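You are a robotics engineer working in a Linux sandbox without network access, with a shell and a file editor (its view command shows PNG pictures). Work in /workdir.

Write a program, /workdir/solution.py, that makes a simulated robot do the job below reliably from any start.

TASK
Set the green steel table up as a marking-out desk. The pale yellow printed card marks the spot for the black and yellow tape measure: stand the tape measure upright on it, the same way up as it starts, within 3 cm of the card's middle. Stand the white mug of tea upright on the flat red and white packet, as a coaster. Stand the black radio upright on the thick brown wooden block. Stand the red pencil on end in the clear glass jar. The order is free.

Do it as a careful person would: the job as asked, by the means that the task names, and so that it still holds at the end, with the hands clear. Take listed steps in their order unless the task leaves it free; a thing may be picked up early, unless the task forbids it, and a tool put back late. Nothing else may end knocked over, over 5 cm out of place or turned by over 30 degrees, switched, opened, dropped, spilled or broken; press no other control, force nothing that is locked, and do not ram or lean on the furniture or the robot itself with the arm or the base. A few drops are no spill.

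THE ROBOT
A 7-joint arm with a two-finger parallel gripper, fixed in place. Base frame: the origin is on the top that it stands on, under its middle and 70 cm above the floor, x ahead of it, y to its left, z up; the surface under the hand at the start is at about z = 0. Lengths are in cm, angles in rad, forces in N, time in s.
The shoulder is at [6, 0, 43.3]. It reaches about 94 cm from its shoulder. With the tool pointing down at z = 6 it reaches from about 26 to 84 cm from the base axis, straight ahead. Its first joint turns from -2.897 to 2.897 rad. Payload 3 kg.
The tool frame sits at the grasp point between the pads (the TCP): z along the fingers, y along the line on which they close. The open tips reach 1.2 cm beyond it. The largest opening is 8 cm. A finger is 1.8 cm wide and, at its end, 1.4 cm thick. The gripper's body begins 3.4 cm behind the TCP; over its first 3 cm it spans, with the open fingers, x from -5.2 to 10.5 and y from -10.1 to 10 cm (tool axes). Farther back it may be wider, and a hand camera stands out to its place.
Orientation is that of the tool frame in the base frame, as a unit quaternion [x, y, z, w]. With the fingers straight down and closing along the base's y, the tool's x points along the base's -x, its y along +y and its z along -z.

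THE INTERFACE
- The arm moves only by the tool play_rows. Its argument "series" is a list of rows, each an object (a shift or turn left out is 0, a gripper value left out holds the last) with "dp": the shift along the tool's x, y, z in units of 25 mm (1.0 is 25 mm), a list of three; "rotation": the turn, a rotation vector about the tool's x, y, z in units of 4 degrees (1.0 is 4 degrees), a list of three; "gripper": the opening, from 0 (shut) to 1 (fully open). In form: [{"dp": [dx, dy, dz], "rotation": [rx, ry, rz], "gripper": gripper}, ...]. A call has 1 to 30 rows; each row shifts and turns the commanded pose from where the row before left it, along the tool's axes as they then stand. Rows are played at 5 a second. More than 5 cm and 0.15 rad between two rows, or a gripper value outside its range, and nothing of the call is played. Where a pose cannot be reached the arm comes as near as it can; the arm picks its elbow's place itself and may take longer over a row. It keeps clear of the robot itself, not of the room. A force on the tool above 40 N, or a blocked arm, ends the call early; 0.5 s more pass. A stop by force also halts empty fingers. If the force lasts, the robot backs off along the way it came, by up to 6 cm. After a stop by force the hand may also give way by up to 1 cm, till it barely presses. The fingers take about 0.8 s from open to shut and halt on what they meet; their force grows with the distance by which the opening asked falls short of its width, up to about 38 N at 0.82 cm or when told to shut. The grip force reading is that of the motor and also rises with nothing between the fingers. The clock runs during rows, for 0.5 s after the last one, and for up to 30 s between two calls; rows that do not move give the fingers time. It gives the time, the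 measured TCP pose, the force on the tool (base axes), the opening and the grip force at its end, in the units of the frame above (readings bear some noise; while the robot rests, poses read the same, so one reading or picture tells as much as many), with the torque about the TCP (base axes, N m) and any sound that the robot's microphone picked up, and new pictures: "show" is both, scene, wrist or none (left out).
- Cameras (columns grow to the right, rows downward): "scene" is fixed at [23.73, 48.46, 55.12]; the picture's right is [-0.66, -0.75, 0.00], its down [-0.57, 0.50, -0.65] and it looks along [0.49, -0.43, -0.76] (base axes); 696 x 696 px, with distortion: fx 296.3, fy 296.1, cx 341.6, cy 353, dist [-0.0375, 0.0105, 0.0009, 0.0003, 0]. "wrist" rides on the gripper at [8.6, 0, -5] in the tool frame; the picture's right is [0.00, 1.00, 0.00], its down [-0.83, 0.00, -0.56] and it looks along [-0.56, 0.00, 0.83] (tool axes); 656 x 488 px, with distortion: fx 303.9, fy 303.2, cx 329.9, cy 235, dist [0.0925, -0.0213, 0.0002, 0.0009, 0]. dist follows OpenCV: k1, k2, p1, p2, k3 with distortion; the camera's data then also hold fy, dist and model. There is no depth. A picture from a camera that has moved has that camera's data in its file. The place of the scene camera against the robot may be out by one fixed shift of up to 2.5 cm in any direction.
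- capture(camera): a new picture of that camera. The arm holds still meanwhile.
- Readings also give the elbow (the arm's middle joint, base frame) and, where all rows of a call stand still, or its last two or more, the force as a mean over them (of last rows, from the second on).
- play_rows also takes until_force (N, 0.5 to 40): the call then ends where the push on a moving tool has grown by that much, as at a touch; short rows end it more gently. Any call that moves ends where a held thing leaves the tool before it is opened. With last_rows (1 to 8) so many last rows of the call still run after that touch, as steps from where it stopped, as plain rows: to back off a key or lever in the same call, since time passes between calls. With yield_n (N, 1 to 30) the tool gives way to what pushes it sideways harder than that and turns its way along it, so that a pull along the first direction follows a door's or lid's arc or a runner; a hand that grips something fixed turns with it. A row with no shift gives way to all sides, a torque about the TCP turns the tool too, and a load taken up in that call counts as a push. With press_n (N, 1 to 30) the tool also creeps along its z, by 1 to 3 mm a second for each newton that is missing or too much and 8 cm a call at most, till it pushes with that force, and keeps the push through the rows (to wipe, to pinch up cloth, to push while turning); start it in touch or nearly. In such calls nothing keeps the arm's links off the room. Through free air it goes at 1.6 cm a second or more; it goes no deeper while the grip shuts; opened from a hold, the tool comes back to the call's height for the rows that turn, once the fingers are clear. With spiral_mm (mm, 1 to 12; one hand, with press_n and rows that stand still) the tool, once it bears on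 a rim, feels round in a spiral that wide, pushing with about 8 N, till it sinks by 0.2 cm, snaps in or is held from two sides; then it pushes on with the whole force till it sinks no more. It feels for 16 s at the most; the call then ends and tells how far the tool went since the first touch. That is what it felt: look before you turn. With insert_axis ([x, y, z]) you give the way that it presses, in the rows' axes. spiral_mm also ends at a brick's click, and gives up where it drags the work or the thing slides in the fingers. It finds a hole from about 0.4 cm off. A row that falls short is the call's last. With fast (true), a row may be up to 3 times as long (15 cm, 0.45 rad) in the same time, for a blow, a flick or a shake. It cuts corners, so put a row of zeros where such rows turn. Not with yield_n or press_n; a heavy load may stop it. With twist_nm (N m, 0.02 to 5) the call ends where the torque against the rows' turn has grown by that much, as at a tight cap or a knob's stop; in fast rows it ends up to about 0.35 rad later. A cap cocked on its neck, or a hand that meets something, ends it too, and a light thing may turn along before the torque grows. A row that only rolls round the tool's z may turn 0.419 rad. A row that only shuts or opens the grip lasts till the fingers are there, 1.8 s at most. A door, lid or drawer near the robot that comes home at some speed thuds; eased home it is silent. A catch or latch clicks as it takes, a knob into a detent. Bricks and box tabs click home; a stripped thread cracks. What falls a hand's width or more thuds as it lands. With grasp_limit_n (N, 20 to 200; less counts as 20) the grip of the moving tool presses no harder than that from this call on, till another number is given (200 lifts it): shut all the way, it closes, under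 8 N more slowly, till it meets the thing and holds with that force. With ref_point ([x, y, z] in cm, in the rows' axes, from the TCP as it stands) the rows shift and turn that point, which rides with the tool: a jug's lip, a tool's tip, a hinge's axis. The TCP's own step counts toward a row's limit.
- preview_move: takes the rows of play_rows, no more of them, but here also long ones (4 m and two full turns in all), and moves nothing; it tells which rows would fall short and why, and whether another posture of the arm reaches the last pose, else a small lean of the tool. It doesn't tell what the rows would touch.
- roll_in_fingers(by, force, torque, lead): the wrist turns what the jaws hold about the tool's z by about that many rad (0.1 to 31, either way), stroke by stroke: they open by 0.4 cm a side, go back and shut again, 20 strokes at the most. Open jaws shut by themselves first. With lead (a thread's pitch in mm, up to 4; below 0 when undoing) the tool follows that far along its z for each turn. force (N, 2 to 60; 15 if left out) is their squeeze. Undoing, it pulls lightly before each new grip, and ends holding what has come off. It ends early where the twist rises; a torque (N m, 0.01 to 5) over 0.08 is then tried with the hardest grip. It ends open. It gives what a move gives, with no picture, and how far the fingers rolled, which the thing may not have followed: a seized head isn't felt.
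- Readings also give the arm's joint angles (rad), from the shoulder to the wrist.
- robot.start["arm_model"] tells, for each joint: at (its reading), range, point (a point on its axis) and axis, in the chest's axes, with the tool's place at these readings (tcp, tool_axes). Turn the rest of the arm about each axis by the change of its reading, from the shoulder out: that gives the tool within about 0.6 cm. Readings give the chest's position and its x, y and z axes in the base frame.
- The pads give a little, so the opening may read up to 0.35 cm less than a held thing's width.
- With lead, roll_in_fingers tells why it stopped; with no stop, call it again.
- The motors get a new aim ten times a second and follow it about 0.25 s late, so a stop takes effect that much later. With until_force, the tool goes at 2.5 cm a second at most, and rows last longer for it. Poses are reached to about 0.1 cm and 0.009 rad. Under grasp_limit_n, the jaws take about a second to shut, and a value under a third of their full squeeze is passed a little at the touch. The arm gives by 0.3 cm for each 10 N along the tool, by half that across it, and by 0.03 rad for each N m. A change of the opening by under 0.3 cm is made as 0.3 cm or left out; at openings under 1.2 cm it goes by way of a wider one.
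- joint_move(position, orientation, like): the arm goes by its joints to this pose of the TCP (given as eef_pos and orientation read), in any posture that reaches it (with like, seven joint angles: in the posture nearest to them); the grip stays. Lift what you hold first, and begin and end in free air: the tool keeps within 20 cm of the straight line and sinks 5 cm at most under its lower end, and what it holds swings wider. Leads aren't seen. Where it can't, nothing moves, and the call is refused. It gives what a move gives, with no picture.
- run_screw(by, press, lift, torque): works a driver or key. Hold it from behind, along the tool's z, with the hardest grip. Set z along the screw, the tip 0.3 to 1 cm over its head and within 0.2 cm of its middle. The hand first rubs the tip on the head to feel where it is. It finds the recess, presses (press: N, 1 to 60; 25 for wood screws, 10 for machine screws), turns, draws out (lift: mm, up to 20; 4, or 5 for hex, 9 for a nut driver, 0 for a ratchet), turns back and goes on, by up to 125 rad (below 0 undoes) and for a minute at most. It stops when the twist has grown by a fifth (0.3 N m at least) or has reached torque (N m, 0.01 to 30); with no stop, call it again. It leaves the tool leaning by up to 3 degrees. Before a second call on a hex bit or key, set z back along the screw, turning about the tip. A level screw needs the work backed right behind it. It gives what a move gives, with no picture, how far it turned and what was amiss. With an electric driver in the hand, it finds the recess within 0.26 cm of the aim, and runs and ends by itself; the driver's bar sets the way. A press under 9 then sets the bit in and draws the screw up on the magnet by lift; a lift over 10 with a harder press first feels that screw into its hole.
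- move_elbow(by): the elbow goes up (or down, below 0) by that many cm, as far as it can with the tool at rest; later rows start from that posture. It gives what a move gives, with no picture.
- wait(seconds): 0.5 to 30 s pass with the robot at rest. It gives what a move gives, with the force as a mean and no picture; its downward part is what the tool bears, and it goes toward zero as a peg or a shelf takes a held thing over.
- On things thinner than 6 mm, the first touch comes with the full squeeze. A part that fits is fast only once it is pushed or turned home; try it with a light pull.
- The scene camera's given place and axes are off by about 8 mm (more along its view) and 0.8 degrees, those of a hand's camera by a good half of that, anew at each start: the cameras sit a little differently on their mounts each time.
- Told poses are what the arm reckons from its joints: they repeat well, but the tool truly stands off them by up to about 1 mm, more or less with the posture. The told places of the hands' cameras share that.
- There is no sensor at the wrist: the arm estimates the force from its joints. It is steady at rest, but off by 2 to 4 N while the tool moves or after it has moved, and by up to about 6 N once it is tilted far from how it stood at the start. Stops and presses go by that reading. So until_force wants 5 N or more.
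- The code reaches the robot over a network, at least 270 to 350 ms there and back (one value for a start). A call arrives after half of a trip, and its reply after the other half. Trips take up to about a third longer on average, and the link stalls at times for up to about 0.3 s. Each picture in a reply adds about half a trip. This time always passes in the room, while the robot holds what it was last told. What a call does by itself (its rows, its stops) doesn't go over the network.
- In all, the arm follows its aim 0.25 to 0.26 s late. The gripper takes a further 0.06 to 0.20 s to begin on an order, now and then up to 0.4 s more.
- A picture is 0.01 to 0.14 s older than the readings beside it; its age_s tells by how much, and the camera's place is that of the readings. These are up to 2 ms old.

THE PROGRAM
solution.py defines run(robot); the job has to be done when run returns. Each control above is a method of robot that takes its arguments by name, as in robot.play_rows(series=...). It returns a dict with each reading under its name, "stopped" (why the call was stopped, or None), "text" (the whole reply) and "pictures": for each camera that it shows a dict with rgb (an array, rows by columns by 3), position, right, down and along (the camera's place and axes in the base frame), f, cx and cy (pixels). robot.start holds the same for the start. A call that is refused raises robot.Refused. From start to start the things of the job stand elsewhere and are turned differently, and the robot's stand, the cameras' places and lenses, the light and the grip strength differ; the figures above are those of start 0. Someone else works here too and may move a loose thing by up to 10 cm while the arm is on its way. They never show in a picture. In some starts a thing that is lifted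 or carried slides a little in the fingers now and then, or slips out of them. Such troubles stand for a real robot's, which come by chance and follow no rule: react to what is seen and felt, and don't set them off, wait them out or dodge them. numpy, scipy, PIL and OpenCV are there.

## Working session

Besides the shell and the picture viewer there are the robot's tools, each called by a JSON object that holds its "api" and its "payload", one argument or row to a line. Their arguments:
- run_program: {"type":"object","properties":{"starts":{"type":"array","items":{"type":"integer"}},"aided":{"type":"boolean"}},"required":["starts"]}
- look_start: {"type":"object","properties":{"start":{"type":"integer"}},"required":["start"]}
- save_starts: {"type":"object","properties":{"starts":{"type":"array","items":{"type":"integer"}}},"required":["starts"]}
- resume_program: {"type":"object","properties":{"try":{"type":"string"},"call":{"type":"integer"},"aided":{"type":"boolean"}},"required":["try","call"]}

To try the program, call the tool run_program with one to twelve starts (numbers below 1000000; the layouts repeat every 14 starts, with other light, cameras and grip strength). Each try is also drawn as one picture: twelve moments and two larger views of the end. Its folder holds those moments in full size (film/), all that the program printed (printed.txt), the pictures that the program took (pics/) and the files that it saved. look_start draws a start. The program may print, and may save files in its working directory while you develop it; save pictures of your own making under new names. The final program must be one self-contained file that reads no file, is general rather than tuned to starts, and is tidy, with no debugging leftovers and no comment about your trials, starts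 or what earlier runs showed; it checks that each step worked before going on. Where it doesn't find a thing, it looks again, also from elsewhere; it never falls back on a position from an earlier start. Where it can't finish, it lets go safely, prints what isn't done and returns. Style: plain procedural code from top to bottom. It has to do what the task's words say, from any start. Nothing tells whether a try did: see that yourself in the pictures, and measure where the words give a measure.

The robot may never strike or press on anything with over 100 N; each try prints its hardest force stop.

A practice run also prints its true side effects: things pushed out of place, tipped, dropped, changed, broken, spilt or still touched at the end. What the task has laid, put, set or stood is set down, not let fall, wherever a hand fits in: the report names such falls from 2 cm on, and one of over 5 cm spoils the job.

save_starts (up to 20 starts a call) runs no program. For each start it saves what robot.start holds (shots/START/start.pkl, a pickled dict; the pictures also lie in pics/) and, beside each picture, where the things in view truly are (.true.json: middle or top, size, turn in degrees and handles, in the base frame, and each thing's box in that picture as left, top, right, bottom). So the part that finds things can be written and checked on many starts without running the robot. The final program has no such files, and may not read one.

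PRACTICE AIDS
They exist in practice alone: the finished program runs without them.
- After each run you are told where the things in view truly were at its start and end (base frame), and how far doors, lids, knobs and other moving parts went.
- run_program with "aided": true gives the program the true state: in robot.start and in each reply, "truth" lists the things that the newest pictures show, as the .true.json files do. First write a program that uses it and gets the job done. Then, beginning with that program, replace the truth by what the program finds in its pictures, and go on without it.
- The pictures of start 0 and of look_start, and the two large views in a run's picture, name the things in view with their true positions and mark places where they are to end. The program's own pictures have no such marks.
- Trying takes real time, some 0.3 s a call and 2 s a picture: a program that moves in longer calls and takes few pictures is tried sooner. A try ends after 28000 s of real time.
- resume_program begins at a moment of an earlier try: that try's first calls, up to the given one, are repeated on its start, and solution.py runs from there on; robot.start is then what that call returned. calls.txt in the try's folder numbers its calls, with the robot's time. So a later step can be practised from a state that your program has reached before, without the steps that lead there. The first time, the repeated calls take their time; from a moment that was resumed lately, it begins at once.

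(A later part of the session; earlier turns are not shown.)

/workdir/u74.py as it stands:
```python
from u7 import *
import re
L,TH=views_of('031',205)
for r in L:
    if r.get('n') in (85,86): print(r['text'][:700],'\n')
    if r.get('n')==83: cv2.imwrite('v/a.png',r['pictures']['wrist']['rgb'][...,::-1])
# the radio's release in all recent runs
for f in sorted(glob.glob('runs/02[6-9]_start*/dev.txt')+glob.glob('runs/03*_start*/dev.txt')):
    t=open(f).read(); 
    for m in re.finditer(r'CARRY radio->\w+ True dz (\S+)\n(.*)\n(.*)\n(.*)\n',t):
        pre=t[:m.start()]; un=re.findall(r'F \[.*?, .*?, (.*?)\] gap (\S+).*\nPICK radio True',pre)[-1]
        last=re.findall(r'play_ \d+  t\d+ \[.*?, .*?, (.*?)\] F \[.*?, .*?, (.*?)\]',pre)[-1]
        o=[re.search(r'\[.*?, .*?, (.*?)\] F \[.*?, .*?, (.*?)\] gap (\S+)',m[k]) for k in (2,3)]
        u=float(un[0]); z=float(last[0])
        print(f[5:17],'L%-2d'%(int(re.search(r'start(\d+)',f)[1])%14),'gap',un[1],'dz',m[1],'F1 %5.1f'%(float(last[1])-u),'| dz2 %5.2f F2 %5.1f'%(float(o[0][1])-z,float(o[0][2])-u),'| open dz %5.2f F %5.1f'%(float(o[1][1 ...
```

```bash
cd /workdir; python rep.py 032 | cut -c1-700; sed -i "s/glob.glob('runs\/02\[6-9\]_start\*\/dev.txt')+glob.glob('runs\/03\*_start\*\/dev.txt')/glob.glob('runs\/03[2-9]_start*\/dev.txt')/" u74.py; OMP_NUM_THREADS=1 python u74.py | tail -8 | cut -c1-130; grep -A8 "CARRY radio->block True" runs/032_start205/dev.txt | cut -c1-200
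```

```text
201 : pencil->jar c3.4 nopick FAIL | pencil->jar c3.5 dz-0.04 OK | radio->block c6.0 dz0.18 OK | tape->card c0.6 dz0.07 OK | mug->packet c3.6 dz0.20 OK |
205 : pencil->jar c3.4 dz-0.13 OK | mug->packet c4.3 dz0.10 OK | radio->block c1.8 dz-0.34 OK | tape->card c0.4 dz0.01 OK |
206 : radio->block c1.2 dz-0.23 OK | pencil->jar c5.1 {track(side) radio UNSURE q0.77 s0.94 (77.5 1.0 6.0 y179)} dz-0.14 OK | mug->packet c2.5 dz0.97 OK | tape->card c0.7 dz0.02 OK |
208 : pencil->jar c3.3 dz-0.03 OK | mug->packet c2.0 dz1.21 OK | radio->block c7.9 dz0.42 OK | tape->card c0.6 SLID dz-0.09 FAIL | tape->card c0.5 dz0.05 OK |
209 : pencil->jar c3.9 {LOCATE pencil False} dz-0.02 OK | mug->packet c5.9 dz0.50 OK | radio->block c2.8 dz0.66 OK | tape->card c0.5 dz0.00 OK |
210 : pencil->jar c3.7 dz-0.05 OK | mug->packet c1.8 dz0.25 OK | radio->block c3.1 dz-0.39 OK | tape->card c0.8 SLID dz-0.08 FAIL | tape->card c0.8 dz0.00 OK |
213 : pencil->jar c3.6 nopick FAIL | pencil->jar c4.5 dz0.01 OK | radio->block c4.6 dz-0.36 OK | mug->packet c1.8 dz0.12 OK | tape->card c0.8 dz-0.07 OK |
215 : pencil->jar c3.4 {LOCATE pencil False} dz-0.06 OK | radio->block c6.0 dz-0.23 OK | tape->card c0.5 dz-0.01 OK | mug->packet c3.6 dz0.17 OK |
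032_start201 L5  gap 1.11 dz 0.18 F1  -9.5 | dz2 -0.08 F2  -8.1 | open dz  0.38 F  -1.8  
032_start205 L9  gap 0.0 dz -0.34 F1   0.2 | dz2  0.00 F2   1.2 | open dz  0.03 F   0.4  
032_start206 L10 gap 0.0 dz -0.23 F1   1.2 | dz2  0.00 F2   1.1 | open dz  0.10 F   0.7  
032_start208 L12 gap 1.19 dz 0.42 F1 -10.1 | dz2 -0.23 F2 -11.8 | open dz  0.41 F  -1.5  
032_start209 L13 gap 0.0 dz 0.66 F1  -5.6 | dz2 -0.89 F2   1.7 | open dz -0.87 F  -0.7  
032_start210 L0  gap 0.0 dz -0.39 F1   3.1 | dz2 -0.01 F2   5.4 | open dz  0.16 F   2.3  
032_start213 L3  gap 0.0 dz -0.36 F1   8.9 | dz2  0.00 F2   9.0 | open dz  0.23 F   7.7  
032_start215 L5  gap 0.0 dz -0.23 F1   4.6 | dz2 -0.15 F2  11.7 | open dz  0.24 F   9.5  
CARRY radio->block True dz -0.34
   #84 play_ 8  t249 [69.58, -15.7, 22.66] F [3.6, 0.3, 2.3] gap 0.0 q [-0.2, 0.6, -0.1, 1.8, 0.1, 0.8, -2.1] stopped in row 6: the force on the tool changed by as much as was asked
   #85 play_ 3  t250 [69.51, -15.74, 22.69] F [0.6, -0.8, 1.5] gap 3.6 q [-0.2, 0.6, -0.1, 1.8, 0.1, 0.8, -2.1]
   #86 play_ 7  t253 [69.49, -15.73, 26.94] F [1.1, -2.7, 1.0] gap 3.6 q [-0.2, 0.5, -0.1, 1.8, 0.1, 0.8, -2.1]
   #87 play_ 9  t256 [69.51, -15.72, 39.98] F [1.7, -2.6, 2.5] gap 3.6 q [-0.2, 0.4, -0.1, 1.7, 0.0, 1.1, -2.1]
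   #88 joint 0  t258 [67.48, -17.86, 40.03] F [0.1, -1.1, 0.4] gap 3.6 q [-0.2, 0.4, -0.0, 1.6, -0.2, 1.2, -1.0]
   #89 play_ 1 both t260 [67.48, -17.86, 40.02] F [0.1, -1.2, 0.5] gap 3.6 q [-0.2, 0.4, -0.0, 1.6, -0.2, 1.2, -1.0]
  track radio sure q0.87 s2.00 (70.1 -15.6 6.0 y106)
JOB radio try 1 in_place True cpu 88
```

{"api": "run_program", "payload": {
  "starts": [216,217,218,219,220,221,222,223,224,225,226,228]
}}

```text
start 216: the program ran to its end; ended at 356 s after 135 calls; force stops 0; side effects: none; picture: runs/033_start216/film.png
truly, at the start (base frame, cm): tape measure middle [76.3, -8.0, 3.3], turned 45.0 degrees; job card middle [72.9, 15.9, 0.0], turned 43.0 degrees; mug middle [90.6, 11.7, 4.8], turned 172.0 degrees; disc packet middle [81.4, 31.9, 1.3], turned 45.0 degrees; radio middle [30.1, 32.9, 9.6], turned -41.0 degrees; timber offcut middle [42.7, 55.9, 3.0], turned -19.0 degrees; carpenter pencil middle [63.1, 25.7, 0.4], turned 168.0 degrees; brush jar top [61.3, 39.2, 0.4], turned -66.0 degrees; radio volume knob middle [30.7, 25.6, 5.6], turned to 0.0 degrees (shut 0.0, open 270.0); radio tuning knob middle [34.2, 22.5, 5.6], turned to 0.0 degrees (shut 0.0, open 270.0); brush jar middle [61.3, 39.2, 4.5], turned -66.0 degrees
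truly, at the end (base frame, cm): tape measure middle [73.0, 15.9, 3.4], turned 58.0 degrees; job card middle [72.9, 15.9, 0.0], turned 43.0 degrees; mug middle [79.3, 32.0, 7.2], turned 180.0 degrees; disc packet middle [81.4, 31.9, 1.2], turned 45.0 degrees; radio middle [42.9, 56.3, 15.6], turned -21.0 degrees; timber offcut middle [42.7, 55.8, 3.0], turned -19.0 degrees; carpenter pencil middle [61.3, 38.9, 5.9], turned 117.0 degrees; brush jar top [61.3, 39.2, 0.4], turned -66.0 degrees; radio tuning knob middle [50.3, 48.0, 11.6], turned to 0.0 degrees (shut 0.0, open 270.0); radio volume knob middle [46.0, 49.7, 11.6], turned to 0.0 degrees (shut 0.0, open 270.0); brush jar middle [61.3, 39.2, 4.5], turned -66.0 degrees
truly, parts that move: radio volume knob turns from 0 (shut) to 270 (open) degrees: 0 at the start, 0 to 0 on the way, 0 at the end; radio tuning knob turns from 0 (shut) to 270 (open) degrees: 0 at the start, 0 to 0 on the way, 0 at the end

start 217: the program ran to its end; ended at 372 s after 133 calls; force stops 0; side effects: none; picture: runs/033_start217/film.png
truly, at the start (base frame, cm): tape measure middle [15.0, -26.5, 3.3], turned -45.0 degrees; job card middle [61.1, -15.1, 0.0], turned 168.0 degrees; mug middle [33.6, -37.9, 4.8], turned 117.0 degrees; disc packet middle [45.0, -24.3, 1.3], turned 77.0 degrees; radio middle [60.0, 32.3, 9.6], turned 128.0 degrees; timber offcut middle [88.2, 7.6, 3.0], turned -45.0 degrees; carpenter pencil middle [53.6, 15.7, 0.4], turned -101.0 degrees; brush jar top [62.6, 9.3, 0.4], turned -108.0 degrees; brush jar middle [62.6, 9.3, 4.5], turned -108.0 degrees
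truly, at the end (base frame, cm): tape measure middle [60.9, -15.1, 3.4], turned -12.0 degrees; job card middle [61.1, -15.1, 0.0], turned 168.0 degrees; mug middle [43.4, -23.1, 7.2], turned 139.0 degrees; disc packet middle [45.0, -24.3, 1.2], turned 77.0 degrees; radio middle [88.6, 6.2, 15.6], turned 132.0 degrees; timber offcut middle [88.2, 7.6, 3.0], turned -45.0 degrees; carpenter pencil middle [62.8, 9.0, 5.9], turned 108.0 degrees; brush jar top [62.7, 9.4, 0.4], turned -108.0 degrees; brush jar middle [62.7, 9.4, 4.5], turned -108.0 degrees; radio tuning knob middle [85.8, 17.0, 11.6], turned to 0.0 degrees (shut 0.0, open 270.0); radio volume knob middle [88.9, 13.5, 11.6], turned to 0.0 degrees (shut 0.0, open 270.0)
truly, parts that move: radio volume knob turns from 0 (shut) to 270 (open) degrees: 0 at the start, 0 to 0 on the way, 0 at the end; radio tuning knob turns from 0 (shut) to 270 (open) degrees: 0 at the start, 0 to 0 on the way, 0 at the end

start 218: the program ran to its end; ended at 370 s after 140 calls; force stops 0; side effects: none; picture: runs/033_start218/film.png
truly, at the start (base frame, cm): tape measure middle [43.5, -46.8, 3.3], turned 0.0 degrees; job card middle [46.4, -33.1, 0.0], turned 154.0 degrees; mug middle [44.4, -57.1, 4.8], turned -3.0 degrees; disc packet middle [66.6, -54.9, 1.3], turned -130.0 degrees; radio middle [40.0, 7.6, 9.6], turned -41.0 degrees; timber offcut middle [69.6, 7.0, 3.0], turned 112.0 degrees; carpenter pencil middle [62.3, -35.7, 0.4], turned 45.0 degrees; brush jar top [56.2, -18.1, 0.4], turned -65.0 degrees; brush jar middle [56.2, -18.1, 4.5], turned -65.0 degrees; radio tuning knob middle [44.0, -2.8, 5.6], turned to 0.0 degrees (shut 0.0, open 270.0); radio volume knob middle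 [40.5, 0.3, 5.6], turned to 0.0 degrees (shut 0.0, open 270.0)
truly, at the end (base frame, cm): tape measure middle [46.4, -33.1, 3.4], turned 4.0 degrees; job card middle [46.4, -33.1, 0.0], turned 154.0 degrees; mug middle [67.3, -53.1, 7.2], turned 63.0 degrees; disc packet middle [66.6, -54.9, 1.2], turned -130.0 degrees; radio middle [70.4, 7.1, 15.6], turned -69.0 degrees; timber offcut middle [69.6, 7.0, 3.0], turned 112.0 degrees; carpenter pencil middle [56.4, -18.8, 5.7], turned -87.0 degrees; brush jar top [56.2, -18.0, 0.4], turned -65.0 degrees; radio tuning knob middle [69.1, -3.9, 11.6], turned to 0.0 degrees (shut 0.0, open 270.0); brush jar middle [56.2, -18.0, 4.5], turned -65.0 degrees; radio volume knob middle [67.4, 0.4, 11.6], turned to 0.0 degrees (shut 0.0, open 270.0)
truly, parts that move: radio tuning knob turns from 0 (shut) to 270 (open) degrees: 0 at the start, 0 to 0 on the way, 0 at the end; radio volume knob turns from 0 (shut) to 270 (open) degrees: 0 at the start, 0 to 0 on the way, 0 at the end

start 219: the program ran to its end; ended at 330 s after 120 calls; force stops 1, the hardest at 40 N; side effects: none; picture: runs/033_start219/film.png
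truly, at the start (base frame, cm): tape measure middle [47.5, -58.7, 3.3], turned 0.0 degrees; job card middle [48.0, -51.8, 0.0], turned 0.0 degrees; mug middle [62.2, -63.9, 4.8], turned -144.0 degrees; disc packet middle [73.2, -48.3, 1.3], turned -47.0 degrees; radio middle [40.6, 1.4, 9.6], turned -79.0 degrees; timber offcut middle [69.5, -15.7, 3.0], turned -74.0 degrees; carpenter pencil middle [46.5, -42.2, 0.4], turned 173.0 degrees; brush jar top [51.6, -25.2, 0.4], turned 55.0 degrees; radio tuning knob middle [37.5, -9.3, 5.6], turned to 0.0 degrees (shut 0.0, open 270.0); brush jar middle [51.6, -25.2, 4.5], turned 55.0 degrees; radio volume knob middle [36.6, -4.7, 5.6], turned to 0.0 degrees (shut 0.0, open 270.0)
truly, at the end (base frame, cm): tape measure middle [48.0, -51.8, 3.4], turned 0.0 degrees; job card middle [48.0, -51.8, 0.0], turned 0.0 degrees; mug middle [72.0, -49.3, 7.2], turned -137.0 degrees; disc packet middle [73.2, -48.3, 1.2], turned -47.0 degrees; radio middle [70.4, -15.4, 15.6], turned -74.0 degrees; timber offcut middle [69.5, -15.7, 3.0], turned -74.0 degrees; carpenter pencil middle [51.7, -25.0, 5.9], turned 67.0 degrees; brush jar top [51.6, -25.2, 0.4], turned 55.0 degrees; radio volume knob middle [66.8, -21.8, 11.6], turned to 0.0 degrees (shut 0.0, open 270.0); radio tuning knob middle [68.1, -26.3, 11.6], turned to 0.0 degrees (shut 0.0, open 270.0); brush jar middle [51.6, -25.2, 4.5], turned 55.0 degrees
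truly, parts that move: radio tuning knob turns from 0 (shut) to 270 (open) degrees: 0 at the start, 0 to 0 on the way, 0 at the end; radio volume knob turns from 0 (shut) to 270 (open) degrees: 0 at the start, 0 to 0 on the way, 0 at the end

start 220: the program ran to its end; ended at 430 s after 153 calls; force stops 0; side effects: none; picture: runs/033_start220/film.png
truly, at the start (base frame, cm): tape measure middle [48.1, -31.5, 3.3], turned 0.0 degrees; job card middle [52.7, -60.4, 0.0], turned -66.0 degrees; mug middle [70.7, -49.1, 4.8], turned -144.0 degrees; disc packet middle [70.4, -31.1, 1.3], turned -129.0 degrees; radio middle [43.5, 0.2, 9.6], turned -15.0 degrees; timber offcut middle [77.5, 0.0, 3.0], turned 0.0 degrees; carpenter pencil middle [51.7, -21.5, 0.4], turned 73.0 degrees; brush jar top [66.7, -14.3, 0.4], turned -28.0 degrees; long timber middle [-4.0, -34.0, 1.3], turned 1.0 degrees; long timber middle [-4.0, -50.0, 1.3], turned 1.0 degrees
truly, at the end (base frame, cm): tape measure middle [53.0, -60.4, 3.4], turned -5.0 degrees; job card middle [52.7, -60.4, 0.0], turned -66.0 degrees; mug middle [69.1, -32.3, 7.2], turned -129.0 degrees; disc packet middle [70.4, -31.1, 1.2], turned -129.0 degrees; radio middle [77.6, 0.8, 15.6], turned -1.0 degrees; timber offcut middle [77.5, 0.0, 3.0], turned 0.0 degrees; carpenter pencil middle [66.8, -14.3, 5.9], turned -105.0 degrees; brush jar top [66.7, -14.3, 0.4], turned -28.0 degrees; radio volume knob middle [82.7, -4.4, 11.6], turned to 0.0 degrees (shut 0.0, open 270.0); brush jar middle [66.7, -14.3, 4.5], turned -28.0 degrees; radio tuning knob middle [87.4, -4.4, 11.6], turned to 0.0 degrees (shut 0.0, open 270.0)
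truly, parts that move: radio volume knob turns from 0 (shut) to 270 (open) degrees: 0 at the start, 0 to 0 on the way, 0 at the end; radio tuning knob turns from 0 (shut) to 270 (open) degrees: 0 at the start, 0 to 0 on the way, 0 at the end

start 221: the program ran to its end; ended at 331 s after 115 calls; force stops 0; side effects: none; picture: runs/033_start221/film.png
truly, at the start (base frame, cm): tape measure middle [42.3, -42.5, 3.3], turned 0.0 degrees; job card middle [45.0, -37.0, 0.0], turned 0.0 degrees; mug middle [65.7, -54.1, 4.8], turned 86.0 degrees; disc packet middle [62.6, -26.3, 1.3], turned 117.0 degrees; radio middle [35.4, 4.0, 9.6], turned 157.0 degrees; timber offcut middle [63.7, 12.7, 3.0], turned 81.0 degrees; carpenter pencil middle [50.6, -19.0, 0.4], turned -59.0 degrees; brush jar top [39.0, -23.0, 0.4], turned -125.0 degrees
truly, at the end (base frame, cm): tape measure middle [45.4, -36.2, 3.4], turned 0.0 degrees; job card middle [45.1, -36.2, 0.0], turned 0.0 degrees; mug middle [62.0, -24.4, 7.2], turned 103.0 degrees; disc packet middle [62.6, -26.3, 1.2], turned 117.0 degrees; radio middle [64.3, 12.6, 15.6], turned -101.0 degrees; timber offcut middle [63.7, 12.7, 3.0], turned 81.0 degrees; carpenter pencil middle [39.0, -23.1, 5.9], turned -150.0 degrees; brush jar top [39.0, -23.0, 0.4], turned -125.0 degrees; brush jar middle [39.0, -23.0, 4.5], turned -125.0 degrees; radio tuning knob middle [57.4, 3.8, 11.6], turned to 0.0 degrees (shut 0.0, open 270.0)
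truly, parts that move: radio volume knob turns from 0 (shut) to 270 (open) degrees: 0 at the start, 0 to 0 on the way, 0 at the end; radio tuning knob turns from 0 (shut) to 270 (open) degrees: 0 at the start, 0 to 0 on the way, 0 at the end

start 222: the program ran to its end; ended at 390 s after 144 calls; force stops 0; side effects: none; picture: runs/033_start222/film.png
truly, at the start (base frame, cm): tape measure middle [21.9, -62.7, 3.3], turned 0.0 degrees; job card middle [25.3, -38.1, 0.0], turned 64.0 degrees; mug middle [44.3, -63.2, 4.8], turned -38.0 degrees; disc packet middle [44.6, -45.4, 1.3], turned 41.0 degrees; radio middle [29.0, 9.3, 9.6], turned -178.0 degrees; timber offcut middle [67.0, 12.7, 3.0], turned -38.0 degrees; carpenter pencil middle [46.2, -15.7, 0.4], turned 177.0 degrees; brush jar top [67.1, -27.8, 0.4], turned 115.0 degrees; brush jar middle [67.1, -27.8, 4.5], turned 115.0 degrees
truly, at the end (base frame, cm): tape measure middle [25.3, -38.2, 3.4], turned 4.0 degrees; job card middle [25.3, -38.1, 0.0], turned 64.0 degrees; mug middle [46.0, -46.0, 7.2], turned -19.0 degrees; disc packet middle [44.6, -45.4, 1.2], turned 41.0 degrees; radio middle [66.7, 12.4, 15.6], turned 142.0 degrees; timber offcut middle [67.0, 12.7, 3.0], turned -38.0 degrees; carpenter pencil middle [67.1, -27.7, 5.9], turned 92.0 degrees; brush jar top [67.1, -27.8, 0.4], turned 115.0 degrees; brush jar middle [67.1, -27.8, 4.5], turned 115.0 degrees
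truly, parts that move: radio volume knob turns from 0 (shut) to 270 (open) degrees: 0 at the start, 0 to 0 on the way, 0 at the end; radio tuning knob turns from 0 (shut) to 270 (open) degrees: 0 at the start, 0 to 0 on the way, 0 at the end

start 223: the program ran to its end; ended at 329 s after 117 calls; force stops 0; side effects: none; picture: runs/033_start223/film.png
truly, at the start (base frame, cm): tape measure middle [41.8, -64.8, 3.3], turned 0.0 degrees; job card middle [43.3, -54.8, 0.0], turned -62.0 degrees; mug middle [62.9, -62.5, 4.8], turned 155.0 degrees; disc packet middle [64.0, -43.1, 1.3], turned 23.0 degrees; radio middle [35.3, -6.3, 9.6], turned -4.0 degrees; timber offcut middle [71.7, 4.8, 3.0], turned 170.0 degrees; carpenter pencil middle [69.4, -29.8, 0.4], turned 34.0 degrees; brush jar top [47.4, -20.6, 0.4], turned 114.0 degrees; radio tuning knob middle [44.8, -12.1, 5.6], turned to 0.0 degrees (shut 0.0, open 270.0); radio volume knob middle [40.1, -11.8, 5.6], turned to 0.0 degrees (shut 0.0, open 270.0); brush jar middle [47.4, -20.6, 4.5], turned 114.0 degrees
truly, at the end (base frame, cm): tape measure middle [43.3, -54.8, 3.4], turned -2.0 degrees; job card middle [43.3, -54.8, 0.0], turned -62.0 degrees; mug middle [62.1, -43.1, 7.2], turned 169.0 degrees; disc packet middle [64.0, -43.1, 1.2], turned 23.0 degrees; radio middle [70.7, 6.0, 15.6], turned -11.0 degrees; timber offcut middle [71.7, 4.8, 3.0], turned 170.0 degrees; carpenter pencil middle [47.6, -21.2, 5.9], turned -73.0 degrees; brush jar top [47.4, -20.6, 0.4], turned 114.0 degrees; brush jar middle [47.4, -20.6, 4.5], turned 114.0 degrees
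truly, parts that move: radio tuning knob turns from 0 (shut) to 270 (open) degrees: 0 at the start, 0 to 0 on the way, 0 at the end; radio volume knob turns from 0 (shut) to 270 (open) degrees: 0 at the start, 0 to 0 on the way, 0 at the end

start 224: the program ran to its end; ended at 339 s after 127 calls; force stops 0; side effects: none; picture: runs/033_start224/film.png
truly, at the start (base frame, cm): tape measure middle [36.1, -13.2, 3.3], turned -45.0 degrees; job card middle [38.6, 11.3, 0.0], turned -102.0 degrees; mug middle [46.8, -5.3, 4.8], turned 98.0 degrees; disc packet middle [57.6, 7.4, 1.3], turned 50.0 degrees; radio middle [64.3, 43.2, 9.6], turned -45.0 degrees; timber offcut middle [86.1, 19.7, 3.0], turned -45.0 degrees; carpenter pencil middle [49.1, 18.6, 0.4], turned 153.0 degrees; brush jar top [66.4, 16.5, 0.4], turned 6.0 degrees; brush jar middle [66.4, 16.5, 4.5], turned 6.0 degrees
truly, at the end (base frame, cm): tape measure middle [38.8, 11.4, 3.4], turned 4.0 degrees; job card middle [38.6, 11.3, 0.0], turned -102.0 degrees; mug middle [57.1, 9.4, 7.2], turned 113.0 degrees; disc packet middle [57.6, 7.4, 1.2], turned 50.0 degrees; radio middle [87.0, 19.7, 15.6], turned -45.0 degrees; timber offcut middle [86.1, 19.7, 3.0], turned -45.0 degrees; carpenter pencil middle [66.6, 16.3, 5.9], turned -62.0 degrees; brush jar top [66.4, 16.6, 0.4], turned 6.0 degrees; radio volume knob middle [87.0, 12.4, 11.6], turned to 0.0 degrees (shut 0.0, open 270.0); brush jar middle [66.4, 16.6, 4.5], turned 6.0 degrees; radio tuning knob middle [90.3, 9.1, 11.6], turned to 0.0 degrees (shut 0.0, open 270.0)
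truly, parts that move: radio volume knob turns from 0 (shut) to 270 (open) degrees: 0 at the start, 0 to 0 on the way, 0 at the end; radio tuning knob turns from 0 (shut) to 270 (open) degrees: 0 at the start, 0 to 0 on the way, 0 at the end

start 225: the program ran to its end; ended at 356 s after 128 calls; force stops 0; side effects: none; picture: runs/033_start225/film.png
truly, at the start (base frame, cm): tape measure middle [32.1, -64.9, 3.3], turned 0.0 degrees; job card middle [51.3, -39.7, 0.0], turned 2.0 degrees; mug middle [62.7, -58.4, 4.8], turned 34.0 degrees; disc packet middle [44.7, -27.4, 1.3], turned 177.0 degrees; radio middle [36.6, 10.7, 9.6], turned -65.0 degrees; timber offcut middle [62.8, -3.1, 3.0], turned 81.0 degrees; carpenter pencil middle [25.8, -28.3, 0.4], turned -14.0 degrees; brush jar top [35.0, -13.2, 0.4], turned 62.0 degrees; brush jar middle [35.0, -13.2, 4.5], turned 62.0 degrees; radio tuning knob middle [36.0, -0.4, 5.6], turned to 0.0 degrees (shut 0.0, open 270.0)
truly, at the end (base frame, cm): tape measure middle [51.3, -39.7, 3.4], turned 32.0 degrees; job card middle [51.3, -39.7, 0.0], turned 2.0 degrees; mug middle [45.4, -25.8, 7.2], turned 56.0 degrees; disc packet middle [44.8, -27.4, 1.2], turned 176.0 degrees; radio middle [63.4, -3.4, 15.6], turned -99.0 degrees; timber offcut middle [62.8, -3.1, 3.0], turned 81.0 degrees; carpenter pencil middle [35.0, -13.6, 5.9], turned 120.0 degrees; brush jar top [35.0, -13.2, 0.4], turned 62.0 degrees; radio tuning knob middle [56.8, -12.4, 11.6], turned to 0.0 degrees (shut 0.0, open 270.0); radio volume knob middle [57.5, -7.7, 11.6], turned to 0.0 degrees (shut 0.0, open 270.0); brush jar middle [35.0, -13.2, 4.5], turned 62.0 degrees
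truly, parts that move: radio tuning knob turns from 0 (shut) to 270 (open) degrees: 0 at the start, 0 to 0 on the way, 0 at the end; radio volume knob turns from 0 (shut) to 270 (open) degrees: 0 at the start, 0 to 0 on the way, 0 at the end

start 226: the program ran to its end; ended at 713 s after 205 calls; force stops 0; side effects: none; picture: runs/033_start226/film.png
truly, at the start (base frame, cm): tape measure middle [90.4, -3.7, 3.3], turned 45.0 degrees; job card middle [74.0, 11.5, 0.0], turned -9.0 degrees; mug middle [86.6, 2.8, 4.8], turned -139.0 degrees; disc packet middle [79.8, 30.5, 1.3], turned 150.0 degrees; radio middle [25.2, 28.0, 9.6], turned 123.0 degrees; timber offcut middle [48.1, 60.2, 3.0], turned 96.0 degrees; carpenter pencil middle [62.7, 34.3, 0.4], turned 88.0 degrees; brush jar top [64.7, 45.9, 0.4], turned -133.0 degrees; long timber middle [28.2, -19.9, 1.3], turned 46.0 degrees; long timber middle [16.9, -8.6, 1.3], turned 46.0 degrees
truly, at the end (base frame, cm): tape measure middle [74.1, 11.7, 3.4], turned 96.0 degrees; job card middle [74.0, 11.5, 0.0], turned -9.0 degrees; mug middle [80.2, 28.7, 7.2], turned -72.0 degrees; disc packet middle [79.8, 30.6, 1.2], turned 150.0 degrees; radio middle [47.5, 60.2, 15.6], turned 96.0 degrees; timber offcut middle [48.1, 60.2, 3.0], turned 96.0 degrees; carpenter pencil middle [65.0, 45.9, 5.9], turned 90.0 degrees; brush jar top [64.7, 45.9, 0.4], turned -133.0 degrees; brush jar middle [64.7, 45.9, 4.5], turned -133.0 degrees
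truly, parts that move: radio volume knob turns from 0 (shut) to 270 (open) degrees: 0 at the start, 0 to 0 on the way, 0 at the end; radio tuning knob turns from 0 (shut) to 270 (open) degrees: 0 at the start, 0 to 0 on the way, 0 at the end

start 228: the program ran to its end; ended at 422 s after 147 calls; force stops 0; side effects: none; picture: runs/033_start228/film.png
truly, at the start (base frame, cm): tape measure middle [54.4, -58.4, 3.3], turned 0.0 degrees; job card middle [47.7, -41.0, 0.0], turned -91.0 degrees; mug middle [75.3, -59.6, 4.8], turned 124.0 degrees; disc packet middle [62.5, -38.2, 1.3], turned -86.0 degrees; radio middle [41.9, 12.1, 9.6], turned -174.0 degrees; timber offcut middle [74.1, -5.2, 3.0], turned 105.0 degrees; carpenter pencil middle [39.2, -19.7, 0.4], turned 80.0 degrees; brush jar top [57.6, -15.2, 0.4], turned 83.0 degrees
truly, at the end (base frame, cm): tape measure middle [47.8, -41.0, 3.4], turned -1.0 degrees; job card middle [47.7, -41.0, 0.0], turned -91.0 degrees; mug middle [61.8, -36.5, 7.2], turned 125.0 degrees; disc packet middle [62.5, -38.2, 1.2], turned -86.0 degrees; radio middle [73.6, -5.6, 15.6], turned 106.0 degrees; timber offcut middle [74.1, -5.2, 3.0], turned 105.0 degrees; carpenter pencil middle [57.3, -15.1, 5.9], turned 142.0 degrees; brush jar top [57.6, -15.2, 0.4], turned 83.0 degrees; brush jar middle [57.6, -15.2, 4.5], turned 83.0 degrees; radio tuning knob middle [75.9, 5.3, 11.6], turned to 159.9 degrees (shut 0.0, open 270.0)
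truly, parts that move: radio volume knob turns from 0 (shut) to 270 (open) degrees: 0 at the start, 0 to 0 on the way, 0 at the end; radio tuning knob turns from 0 (shut) to 270 (open) degrees: 159.9 at the start, 159.9 to 159.9 on the way, 159.9 at the end
```

```bash
cd /workdir; python rep.py 033 | cut -c1-1000; grep -B6 -A6 "limit at 40" runs/033_start219/dev.txt | cut -c1-230
```

```text
216 : pencil->jar c6.2 dz-0.10 OK | mug->packet c6.5 dz0.17 OK | radio->block c0.7 dz-0.22 OK | tape->card c0.5 dz0.01 OK |
217 : radio->block c3.3 dz0.51 OK | pencil->jar c6.4 nopick FAIL | pencil->jar c5.4 dz-0.08 OK | mug->packet c1.7 dz0.24 OK | tape->card c1.2 dz0.04 OK |
218 : pencil->jar c3.8 {LOCATE pencil False} dz-0.01 OK | mug->packet c2.8 dz0.06 OK | radio->block c1.6 dz-0.26 OK | tape->card c0.5 SLID dz-0.09 FAIL | tape->card c0.5 dz0.00 OK |
219 : pencil->jar c3.5 dz-0.41 OK | mug->packet c4.5 dz0.14 OK | radio->block c1.8 dz-0.28 [#89 play_ 3  t262 [69.76, -15.72, 22.74] F [-0.4, 1.6, -0.2] gap 0.35 stopped in row 1: the force on the tool passed its limit at 40 N (the readings are from after the stop) stops so far: 1,] OK | tape->card c0.4 dz-0.00 OK |
220 : radio->block c1.2 dz-0.29 OK | pencil->jar c5.2 nopick FAIL | tape->card c0.7 SLID dz-0.09 FAIL | pencil->jar c6.0 dz-0.15 OK | mug->packet c2.6 dz0.19 OK | tape->card c0.6 dz-0.03 OK |
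221 : pencil->jar c5.3 dz-0.18 OK | mug->packet c2.9 dz0.27 OK | radio->block c3.7 dz0.11 OK | tape->card c0.4 dz1.32 OK |
222 : pencil->jar c3.3 dz-0.24 OK | mug->packet c2.0 dz0.15 OK | radio->block c7.2 SLID dz-5.98 FAIL | radio->block c0.7 dz-0.22 OK | tape->card c0.6 dz0.00 OK |
223 : pencil->jar c3.9 {LOCATE pencil False} dz0.07 OK | mug->packet c5.9 dz0.18 OK | radio->block c2.8 dz0.37 OK | tape->card c0.5 dz-0.01 OK |
224 : pencil->jar c3.5 {LOCATE pencil False} dz-0.01 OK | mug->packet c1.8 dz0.13 OK | radio->block c3.1 dz-0.17 OK | tape->card c0.8 dz-0.04 OK |
225 : pencil->jar c4.5 {LOCATE pencil False} dz0.58 OK | tape->card c0.5 dz0.01 OK | mug->packet c2.1 dz0.14 OK | radio->block c2.0 dz-0.25 OK |
226 : pencil->jar c4.6 {track pencil UNSURE q0.48 s1.02 (62.7 34.5 0.0 y88)} nopick FAIL | pencil->jar c4.5 {track pencil UNSURE q0.52 s0.98 (62.7 34.4 0.0 y88)} nopick FAIL | pencil->jar c4.5 {track pencil UNSURE q0.47 s0.98 (62.7 34.4 0.0 y88)} nopick FAIL | pencil->jar c4.5 {track pencil UNSURE q0.47 s0.97 (62.7 34.5 0.0 y88)} nopick FAIL | pencil->jar c4.5 {track pencil UNSURE q0.48 s1.02 (62.7 34.5 0.0 y88)} nopick FAIL | pencil->jar c4.6 {track pencil UNSURE q0.47 s0.98 (62.7 34.4 0.0 y88)} nopick FAIL | mug->packet c3.3 dz0.20 OK | radio->block c1.8 dz-0.18 OK | tape->card c4.2 dz0.03 OK | PLAN NONE of 0 pencil->None c1.0 dz0.27 FAIL | pencil->jar c6.2 dz0.34 OK |
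228 : pencil->jar c3.7 nopick FAIL | radio->block c1.6 {track(side) tape sure q0.77 s2.00 (54.4 -58.3 0.0 y-179)} dz-0.28 OK | [#46 preview_move would fall short: row 23 (row 23: joint 1, 2 at its end (1 is at the shoulder); short by 4.8 cm and 0.0 rad; another posture of the arm reaches the last pose)] [#47 preview_move would fall short: row 22, 23 (row 22: joint 1, 2 at its end (1 is at the shoulder); short by 1.0 cm and 0.07 rad; another posture of the arm reaches the last pose)] pencil->jar c3.3 [#57 play_ 23  t195 [40.67, -6.8, 3.81] F [-0.2, 0.9, -2.6] gap 1.22 out of reach, approached as far as the arm can: row 5 (row 5: joint 1, 3 at its end (1 is at the shoulder); short by 0.6 c] NOCARRY dz-6.75 ANEW jar len19 dz-0.21 OK | PLAN NONE of 0 mug->None c7.3 dz-0.01 FAIL | mug->packet c4.3 dz0.26 OK | tape->card c0.6 dz0.01 OK |
   #85 play_ 6  t252 [69.75, -15.67, 25.18] F [0.5, 0.8, -10.2] gap 0.0 q [-0.2, 0.5, -0.1, 1.8, 0.0, 0.8, 1.0]
   #86 play_ 30  t258 [69.86, -15.72, 22.73] F [-1.5, -0.6, 0.5] gap 0.0 q [-0.2, 0.6, -0.1, 1.8, 0.1, 0.8, 1.0] stopped in row 22: the force on the tool changed by as much as was asked
   #87 play_ 1 both t259 [69.81, -15.71, 22.72] F [0.5, 0.8, 0.4] gap 0.0 q [-0.2, 0.6, -0.1, 1.8, 0.1, 0.8, 1.0]
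  track block sure q0.99 s0.53 (69.8 -15.7 0.0 y106)
CARRY radio->block True dz -0.28
   #88 play_ 8  t261 [69.84, -15.7, 22.73] F [-1.0, 1.4, -0.5] gap 0.0 q [-0.2, 0.6, -0.1, 1.8, 0.1, 0.8, 1.0] stopped in row 6: the force on the tool changed by as much as was asked
   #89 play_ 3  t262 [69.76, -15.72, 22.74] F [-0.4, 1.6, -0.2] gap 0.35 q [-0.2, 0.6, -0.1, 1.8, 0.1, 0.8, 1.0] stopped in row 1: the force on the tool passed its limit at 40 N (the readings are from after the stop) stops so far:
   #90 play_ 3  t264 [69.86, -15.7, 22.84] F [-0.9, 0.7, 0.5] gap 3.6 q [-0.2, 0.6, -0.1, 1.8, 0.1, 0.8, 1.0] stops so far: 1, the hardest at 40 N
   #91 play_ 7  t266 [69.82, -15.73, 27.04] F [-1.3, 0.7, -1.1] gap 3.6 q [-0.2, 0.5, -0.1, 1.8, 0.0, 0.9, 1.0] stops so far: 1, the hardest at 40 N
   #92 play_ 9  t269 [69.8, -15.74, 39.97] F [-2.2, 0.6, -0.5] gap 3.6 q [-0.2, 0.4, -0.1, 1.7, 0.0, 1.1, 1.0] stops so far: 1, the hardest at 40 N
   #93 joint 0  t271 [66.89, -15.01, 40.01] F [-0.9, 0.6, -0.7] gap 3.6 q [-0.3, 0.4, 0.0, 1.6, -0.0, 1.4, 0.0] stops so far: 1, the hardest at 40 N
   #94 play_ 1 both t272 [66.89, -15.03, 40.01] F [-0.6, 0.8, -0.6] gap 3.6 q [-0.3, 0.4, 0.0, 1.6, -0.0, 1.4, 0.0] stops so far: 1, the hardest at 40 N
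  track radio sure q0.83 s2.00 (70.5 -15.5 6.0 y105)
```

```bash
cd /workdir; grep -m1 -B9 -A3 "track pencil UNSURE" runs/033_start226/dev.txt | cut -c1-150; echo; sed -n '/#44 /,/#62 /p' runs/033_start228/dev.txt | cut -c1-260
```

```text
PLAN pencil->jar c4.6 g[-4.7  0.   1.6] ax[ 0.26 -0.   -0.97] lift11 place(63.7 46.4 10.6 y-30)
   #20 play_ 13  t68 [62.48, 28.39, 10.49] F [-0.5, 0.9, -0.1] gap 2.89 q [0.3, 0.8, 0.1, 1.9, 0.4, 0.4, -1.5]
   #21 play_ 1 both t69 [62.53, 28.42, 10.51] F [-0.8, 0.5, -0.2] gap 2.89 q [0.3, 0.8, 0.1, 1.9, 0.4, 0.4, -1.5]
  track pencil sure q1.00 s1.91 (62.7 34.4 0.0 y88)
   #22 play_ 8  t73 [62.57, 29.15, 5.74] F [-1.4, 1.5, -0.9] gap 2.89 q [0.4, 0.9, 0.1, 1.8, 0.4, 0.3, -1.5]
   #23 play_ 1 both t74 [62.56, 29.14, 5.75] F [-1.4, 1.5, -0.9] gap 2.89 q [0.4, 0.9, 0.1, 1.8, 0.4, 0.3, -1.5]
  track pencil sure q0.99 s1.62 (62.7 34.5 0.0 y88)
   #24 play_ 7  t77 [62.56, 29.75, 1.59] F [-1.0, 1.3, -0.4] gap 2.89 q [0.4, 1.0, 0.1, 1.8, 0.4, 0.3, -1.5]
   #25 play_ 1 both t78 [62.56, 29.76, 1.6] F [-1.0, 1.3, -0.5] gap 2.89 q [0.4, 1.0, 0.1, 1.8, 0.4, 0.3, -1.5]
  track pencil UNSURE q0.48 s1.02 (62.7 34.5 0.0 y88)
PICK pencil False
JOB pencil try 1 in_place False cpu 49
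   #26 play_ 19  t113 [62.47, 26.48, 40.06] F [-1.7, 1.7, -0.1] gap 2.89 q [0.3, 0.2, 0.1, 1.9, 0.3, 0.9, -1.3]

   #44 play_ 1 both t159 [71.24, -5.08, 40.03] F [1.2, -0.1, -0.3] gap 3.59 q [-0.1, 0.5, -0.0, 1.4, 0.0, 1.4, -0.0]
  track radio sure q0.83 s2.00 (73.6 -5.6 6.0 y-74)
JOB radio try 1 in_place True cpu 89
   #45 joint 0  t174 [47.86, -3.74, 40.04] F [3.4, 2.6, 1.3] gap 3.59 q [-0.0, -0.3, 0.0, 2.5, -0.3, 1.0, 1.9]
   #46 preview_move would fall short: row 23 (row 23: joint 1, 2 at its end (1 is at the shoulder); short by 4.8 cm and 0.0 rad; another posture of the arm reaches the last pose)
   #47 preview_move would fall short: row 22, 23 (row 22: joint 1, 2 at its end (1 is at the shoulder); short by 1.0 cm and 0.07 rad; another posture of the arm reaches the last pose)
PLAN pencil->jar c3.3 g[4.7 0.  1.6] ax[-0.26  0.   -0.97] lift11 place(57.4 -16.3 10.6 y75)
   #49 play_ 14  t179 [40.03, -5.22, 10.5] F [2.3, -0.2, 2.2] gap 2.89 q [-2.5, -0.5, 2.6, 2.8, 0.1, 0.0, 1.7]
   #50 play_ 1 both t180 [40.03, -5.21, 10.5] F [2.4, -0.2, 2.2] gap 2.89 q [-2.5, -0.5, 2.6, 2.8, 0.1, 0.0, 1.7]
  track pencil sure q1.00 s1.00 (39.1 -11.1 0.0 y81)
   #51 play_ 8  t184 [39.95, -5.93, 5.66] F [2.7, -0.1, 1.0] gap 2.89 q [-2.7, -0.6, 2.8, 2.7, 0.2, -0.1, 1.7]
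   #52 play_ 1 both t185 [39.97, -5.93, 5.68] F [2.7, -0.1, 0.9] gap 2.89 q [-2.7, -0.6, 2.8, 2.7, 0.2, -0.1, 1.7]
  track pencil sure q1.00 s1.00 (39.1 -11.2 0.0 y81)
   #53 play_ 7  t188 [39.92, -6.63, 1.56] F [0.3, 1.3, 1.0] gap 2.89 q [-2.8, -0.8, 2.8, 2.6, 0.2, -0.2, 1.7]
   #54 play_ 1 both t189 [39.91, -6.62, 1.57] F [0.4, 1.3, 1.0] gap 2.89 q [-2.8, -0.8, 2.8, 2.6, 0.2, -0.2, 1.7]
  track pencil sure q0.96 s1.00 (39.0 -11.6 0.0 y80)
   #55 play_ 3  t192 [39.9, -6.62, 1.57] F [0.3, 1.3, 1.0] gap 1.22 q [-2.8, -0.8, 2.8, 2.6, 0.2, -0.2, 1.7]
PICK pencil True
   #56 play_ 4  t193 [39.87, -6.6, 3.07] F [0.6, -1.7, -3.0] gap 1.22 q [-2.8, -0.7, 2.8, 2.7, 0.2, -0.2, 1.7]
   #57 play_ 23  t195 [40.67, -6.8, 3.81] F [-0.2, 0.9, -2.6] gap 1.22 q [-2.8, -0.7, 2.8, 2.7, 0.1, -0.2, 1.7] out of reach, approached as far as the arm can: row 5 (row 5: joint 1, 3 at its end (1 is at the shoulder); short by 0.6 cm and 0.052 rad)
CARRY pencil->jar False dz -6.75
ANEW jar len19
   #58 play_ 21  t201 [40.69, -6.83, 18.12] F [2.2, 1.2, -1.4] gap 1.22 q [-1.9, -0.2, 1.9, 2.9, 0.0, 0.2, 1.7]
   #59 play_ 20  t206 [49.0, -11.04, 24.53] F [0.2, 0.9, 0.4] gap 1.22 q [-2.5, -0.1, 2.1, 2.5, 1.1, 0.8, 0.8]
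   #60 play_ 20  t210 [56.9, -16.08, 26.25] F [-0.2, 0.9, 2.5] gap 1.22 q [-2.7, -0.8, 2.0, 2.3, 1.9, 1.8, 0.6]
   #61 play_ 1 both t212 [56.9, -16.1, 26.25] F [-0.2, 0.9, 2.5] gap 1.22 q [-2.7, -0.8, 2.0, 2.3, 1.9, 1.8, 0.6]
  track jar sure q0.94 s1.03 (57.4 -15.0 0.0 y0)
   #62 play_ 17  t219 [56.59, -15.84, 13.08] F [2.3, -1.1, 2.6] gap 1.22 q [-2.8, -1.2, 2.2, 2.2, 2.3, 2.0, 0.5]
```

```bash
cd /workdir; cat src/30_arm.py | sed -n 1,140p; cat > u78.py <<'E'
import glob,re,numpy as np
n=0
for f in sorted(glob.glob('runs/0[23]*_start*/dev.txt')):
    t=open(f).read(); n+=1; job='-'; o={}
    for l in t.split('\n'):
        if l.startswith('PLAN'): job=l.split()[1]
        m=re.search(r'#(\d+) (\w+).*t\d+ (\[.*?\]) F.* q (\[.*?\])',l)
        if m:
            q=eval(m[4]); p=eval(m[3])
            if abs(q[2])>1.2: o.setdefault(job,[]).append((m[1],round(p[2]),q[:3]+q[4:6]))
    for k,v in o.items(): print(f[5:17],'L%d'%(int(re.search(r'start(\d+)',f)[1])%14),k,len(v),v[0],v[-1])
print(n)
E
python u78.py | cut -c1-170
```

```text
# ---------------------------------------------------------------------------
# The arm's kinematics and its room to move
# ---------------------------------------------------------------------------

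ARM = {}

# Each thing's bulk in its own frame: (round, middle, half size).
SOLIDS = {
    "card": [(False, (0, 0, 0.05), (6.35, 3.8, 0.05))],
    "packet": [(False, (0, 0, 1.25), (5.5, 5.5, 1.25))],
    "block": [(False, (0, 0, 3), (14, 7, 3))],
    "jar": [(True, (0, 0, 4.5), (3.5, 3.5, 4.5))],
    "pencil": [(False, (0, 0, 0.4), (5.5, 0.65, 0.4))],
    "tape": [(False, (0, 0, 2.2), (3.6, 1.7, 2.2)), (False, (0, 0, 5.5), (2.4, 1.7, 1.2))],
    "mug": [(True, (0, 0, 4.75), (4.0, 4.0, 4.75)), (False, (5.8, 0, 5.3), (1.8, 0.8, 3.2))],
    "radio": [(False, (0, 0, 7.9), (13, 4.4, 7.9)), (False, (0, 0, 17.4), (9.6, 0.7, 1.7)),
              (False, (0, 0, 5.6), (12, 6, 1.5))],
}
STAND = [(False, (-2.5, 3.5, 5), (18, 18.5, 5.3)), (True, (6, 0, 25), (9, 9, 25)),
         (True, (-16, 16.5, 50), (5, 5, 50))]

PALM = np.vstack([
    lattice((-2.2, 0, 2.2), np.linspace(-10.1, 10.1, 9), (-3.4,)),
    lattice((-3.2, 3.2), np.linspace(-10.1, 10.1, 7), (-6.5, -10)),
    lattice((-5.2,), (-3, 0, 3), (-3.4, -6.5, -10)),
    lattice((5.5, 8, 10.5), (-2.6, 0, 2.6), (-3.4,)),
    lattice((7, 11), (-2.6, 2.6), (-6.5,)),
])


def finger_points(gap):
    half = np.vstack([lattice((-0.9, 0.9), (gap / 2, gap / 2 + 1.4), (1.2, -0.6)),
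                      lattice((-1, 1), (gap / 2 + 0.6, gap / 2 + 2.6), (-2.4,))])
    return np.vstack([half, half * (1, -1, 1)])


def solid_points(name):
    """Points over the outside of a thing, in its own frame."""
    points = []
    for is_round, middle, half in SOLIDS[name]:
        steps = [np.linspace(-h, h, int(np.ceil(h / 1.6)) + 1) for h in half]
        if is_round:
            part = np.vstack([ring(half[0], z, 12) for z in steps[2]])
        else:
            part = lattice(*steps)
            part = part[(np.abs(part) > np.array(half) - 1e-6).any(1)]
        points.append(part + middle)
    return np.vstack(points)


SURFACE = {name: solid_points(name) for name in SOLIDS}


def feet(name):
    return SURFACE[name][SURFACE[name][:, 2] < 5]


def solid_distance(points, solids, pose):
    local = (points - pose[:3, 3]) @ pose[:3, :3]
    nearest = np.full(points.shape[:-1], 50.0)
    for is_round, middle, half in solids:
        out = np.abs(local - middle)
        if is_round:
            out = np.stack([np.hypot(out[..., 0], out[..., 1]) - half[0], out[..., 2] - half[2]], -1)
        else:
            out = out - half
        nearest = np.minimum(nearest, np.linalg.norm(np.maximum(out, 0), axis=-1) + np.minimum(out.max(-1), 0))
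    return nearest


def room_distance(points, things, skip=()):
    """How far points are from the stand, the clutter on the table and the things."""
    nearest = np.minimum(solid_distance(points, STAND, np.eye(4)), clutter_distance(points))
    for name, pose in things.items():
        if name not in skip:
            nearest = np.minimum(nearest, solid_distance(points, SOLIDS[name], pose))
    return nearest


def load_arm(start):
    model = start["arm_model"]
    chest = np.eye(4)
    chest[:3, :3] = np.array(start["chest axes"], float).T
    chest[:3, 3] = start["chest position"]
    tool = np.eye(4)
    tool[:3, :3] = Rotation.from_matrix(np.array(model["tool_axes"], float).T).as_matrix()
    tool[:3, 3] = model["tcp"]
    axes = np.array(model["axis"], float) @ chest[:3, :3].T
    axes /= np.linalg.norm(axes, axis=1, keepdims=True)
    ARM.update(at=np.array(model["at"], float), range=np.array(model["range"], float), axes=axes,
               points=apply(chest, model["point"]), tool=chest @ tool,
               cross=np.array([np.cross(np.eye(3), axis) for axis in axes]))
    ARM["shoulder"] = ARM["points"][1]
    upper, fore = ARM["points"][3] - ARM["shoulder"], ARM["points"][4] - ARM["points"][3]
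    ARM["span"] = np.linalg.norm(upper) + np.linalg.norm(fore)


def forward(joints):
    """Tool poses, joint points and joint axes for rows of joint angles."""
    count = len(joints)
    link = np.tile(np.eye(4), (count, 1, 1))
    points, axes = np.empty((count, 7, 3)), np.empty((count, 7, 3))
    for i in range(7):
        axes[:, i] = link[:, :3, :3] @ ARM["axes"][i]
        points[:, i] = link[:, :3, :3] @ ARM["points"][i] + link[:, :3, 3]
        angle, cross = (joints[:, i] - ARM["at"][i])[:, None, None], ARM["cross"][i]
        step = np.tile(np.eye(4), (count, 1, 1))
        step[:, :3, :3] += np.sin(angle) * cross + (1 - np.cos(angle)) * (cross @ cross)
        step[:, :3, 3] = ARM["points"][i] - step[:, :3, :3] @ ARM["points"][i]
        link = link @ step
    return link @ ARM["tool"], points, axes


def azimuth(poses):
    return np.arctan2(poses[..., 1, 3] - ARM["shoulder"][1], poses[..., 0, 3] - ARM["shoulder"][0])


def radius(poses):
    return np.linalg.norm(poses[..., :2, 3] - ARM["shoulder"][:2], axis=-1)


def inverse(poses, joints=None, rounds=40):
    """Joint angles, with the elbow up, for tool poses; and whether they reach them."""
    low, high = ARM["range"][:, 0] + 0.04, ARM["range"][:, 1] - 0.04
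    low[3] = 0.5
    if joints is None:
        middle = ARM["range"][6].mean()
        joints = np.tile([0, 0.5, 0, 1.8, 0, 0.9, 0], (len(poses), 1))
        joints[:, 0] = azimuth(poses)
        joints[:, 6] = middle + wrap(azimuth(poses) - heading(poses, 1) + np.pi / 2 - middle)
    for step in range(rounds + 1):
        joints = np.clip(joints, low, high)
        tool, points, axes = forward(joints)
        spin = np.einsum("nij,nj->ni", tool[:, :3, :3], rotation_between(tool, poses))
        error = np.hstack([poses[:, :3, 3] - tool[:, :3, 3], 25 * spin])
        if step == rounds:
            return joints, np.linalg.norm(error, axis=1) < 0.12
        jacobian = np.concatenate([np.cross(axes, tool[:, None, :3, 3] - points), 25 * axes], 2)
        pull = np.zeros_like(joints)
        if step < rounds - 5:
027_start178 L10 pencil->jar 1 ('184', 40, [-2.1, 1.1, 1.6, -0.7, 0.3]) ('184', 40, [-2.1, 1.1, 1.6, -0.7, 0.3])
027_start187 L5 pencil->jar 1 ('35', 40, [-0.5, 1.1, 1.3, 0.3, 1.1]) ('35', 40, [-0.5, 1.1, 1.3, 0.3, 1.1])
028_start192 L10 pencil->jar 1 ('66', 40, [-1.6, 1.1, 1.3, 0.2, 1.4]) ('66', 40, [-1.6, 1.1, 1.3, 0.2, 1.4])
031_start201 L5 pencil->jar 1 ('37', 40, [-0.5, 1.1, 1.3, 0.3, 1.1]) ('37', 40, [-0.5, 1.1, 1.3, 0.3, 1.1])
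032_start215 L5 pencil->jar 1 ('39', 40, [-0.5, 1.1, 1.3, 0.3, 1.1]) ('39', 40, [-0.5, 1.1, 1.3, 0.3, 1.1])
033_start217 L7 pencil->jar 1 ('70', 40, [-1.5, 1.1, 1.4, 0.1, 1.1]) ('70', 40, [-1.5, 1.1, 1.4, 0.1, 1.1])
033_start225 L1 pencil->jar 1 ('29', 21, [-2.2, 0.7, 1.3, -0.0, 0.9]) ('29', 21, [-2.2, 0.7, 1.3, -0.0, 0.9])
033_start228 L4 pencil->jar 19 ('49', 10, [-2.5, -0.5, 2.6, 0.1, 0.0]) ('67', 40, [-2.7, -1.0, 1.5, 1.9, 2.3])
82
```

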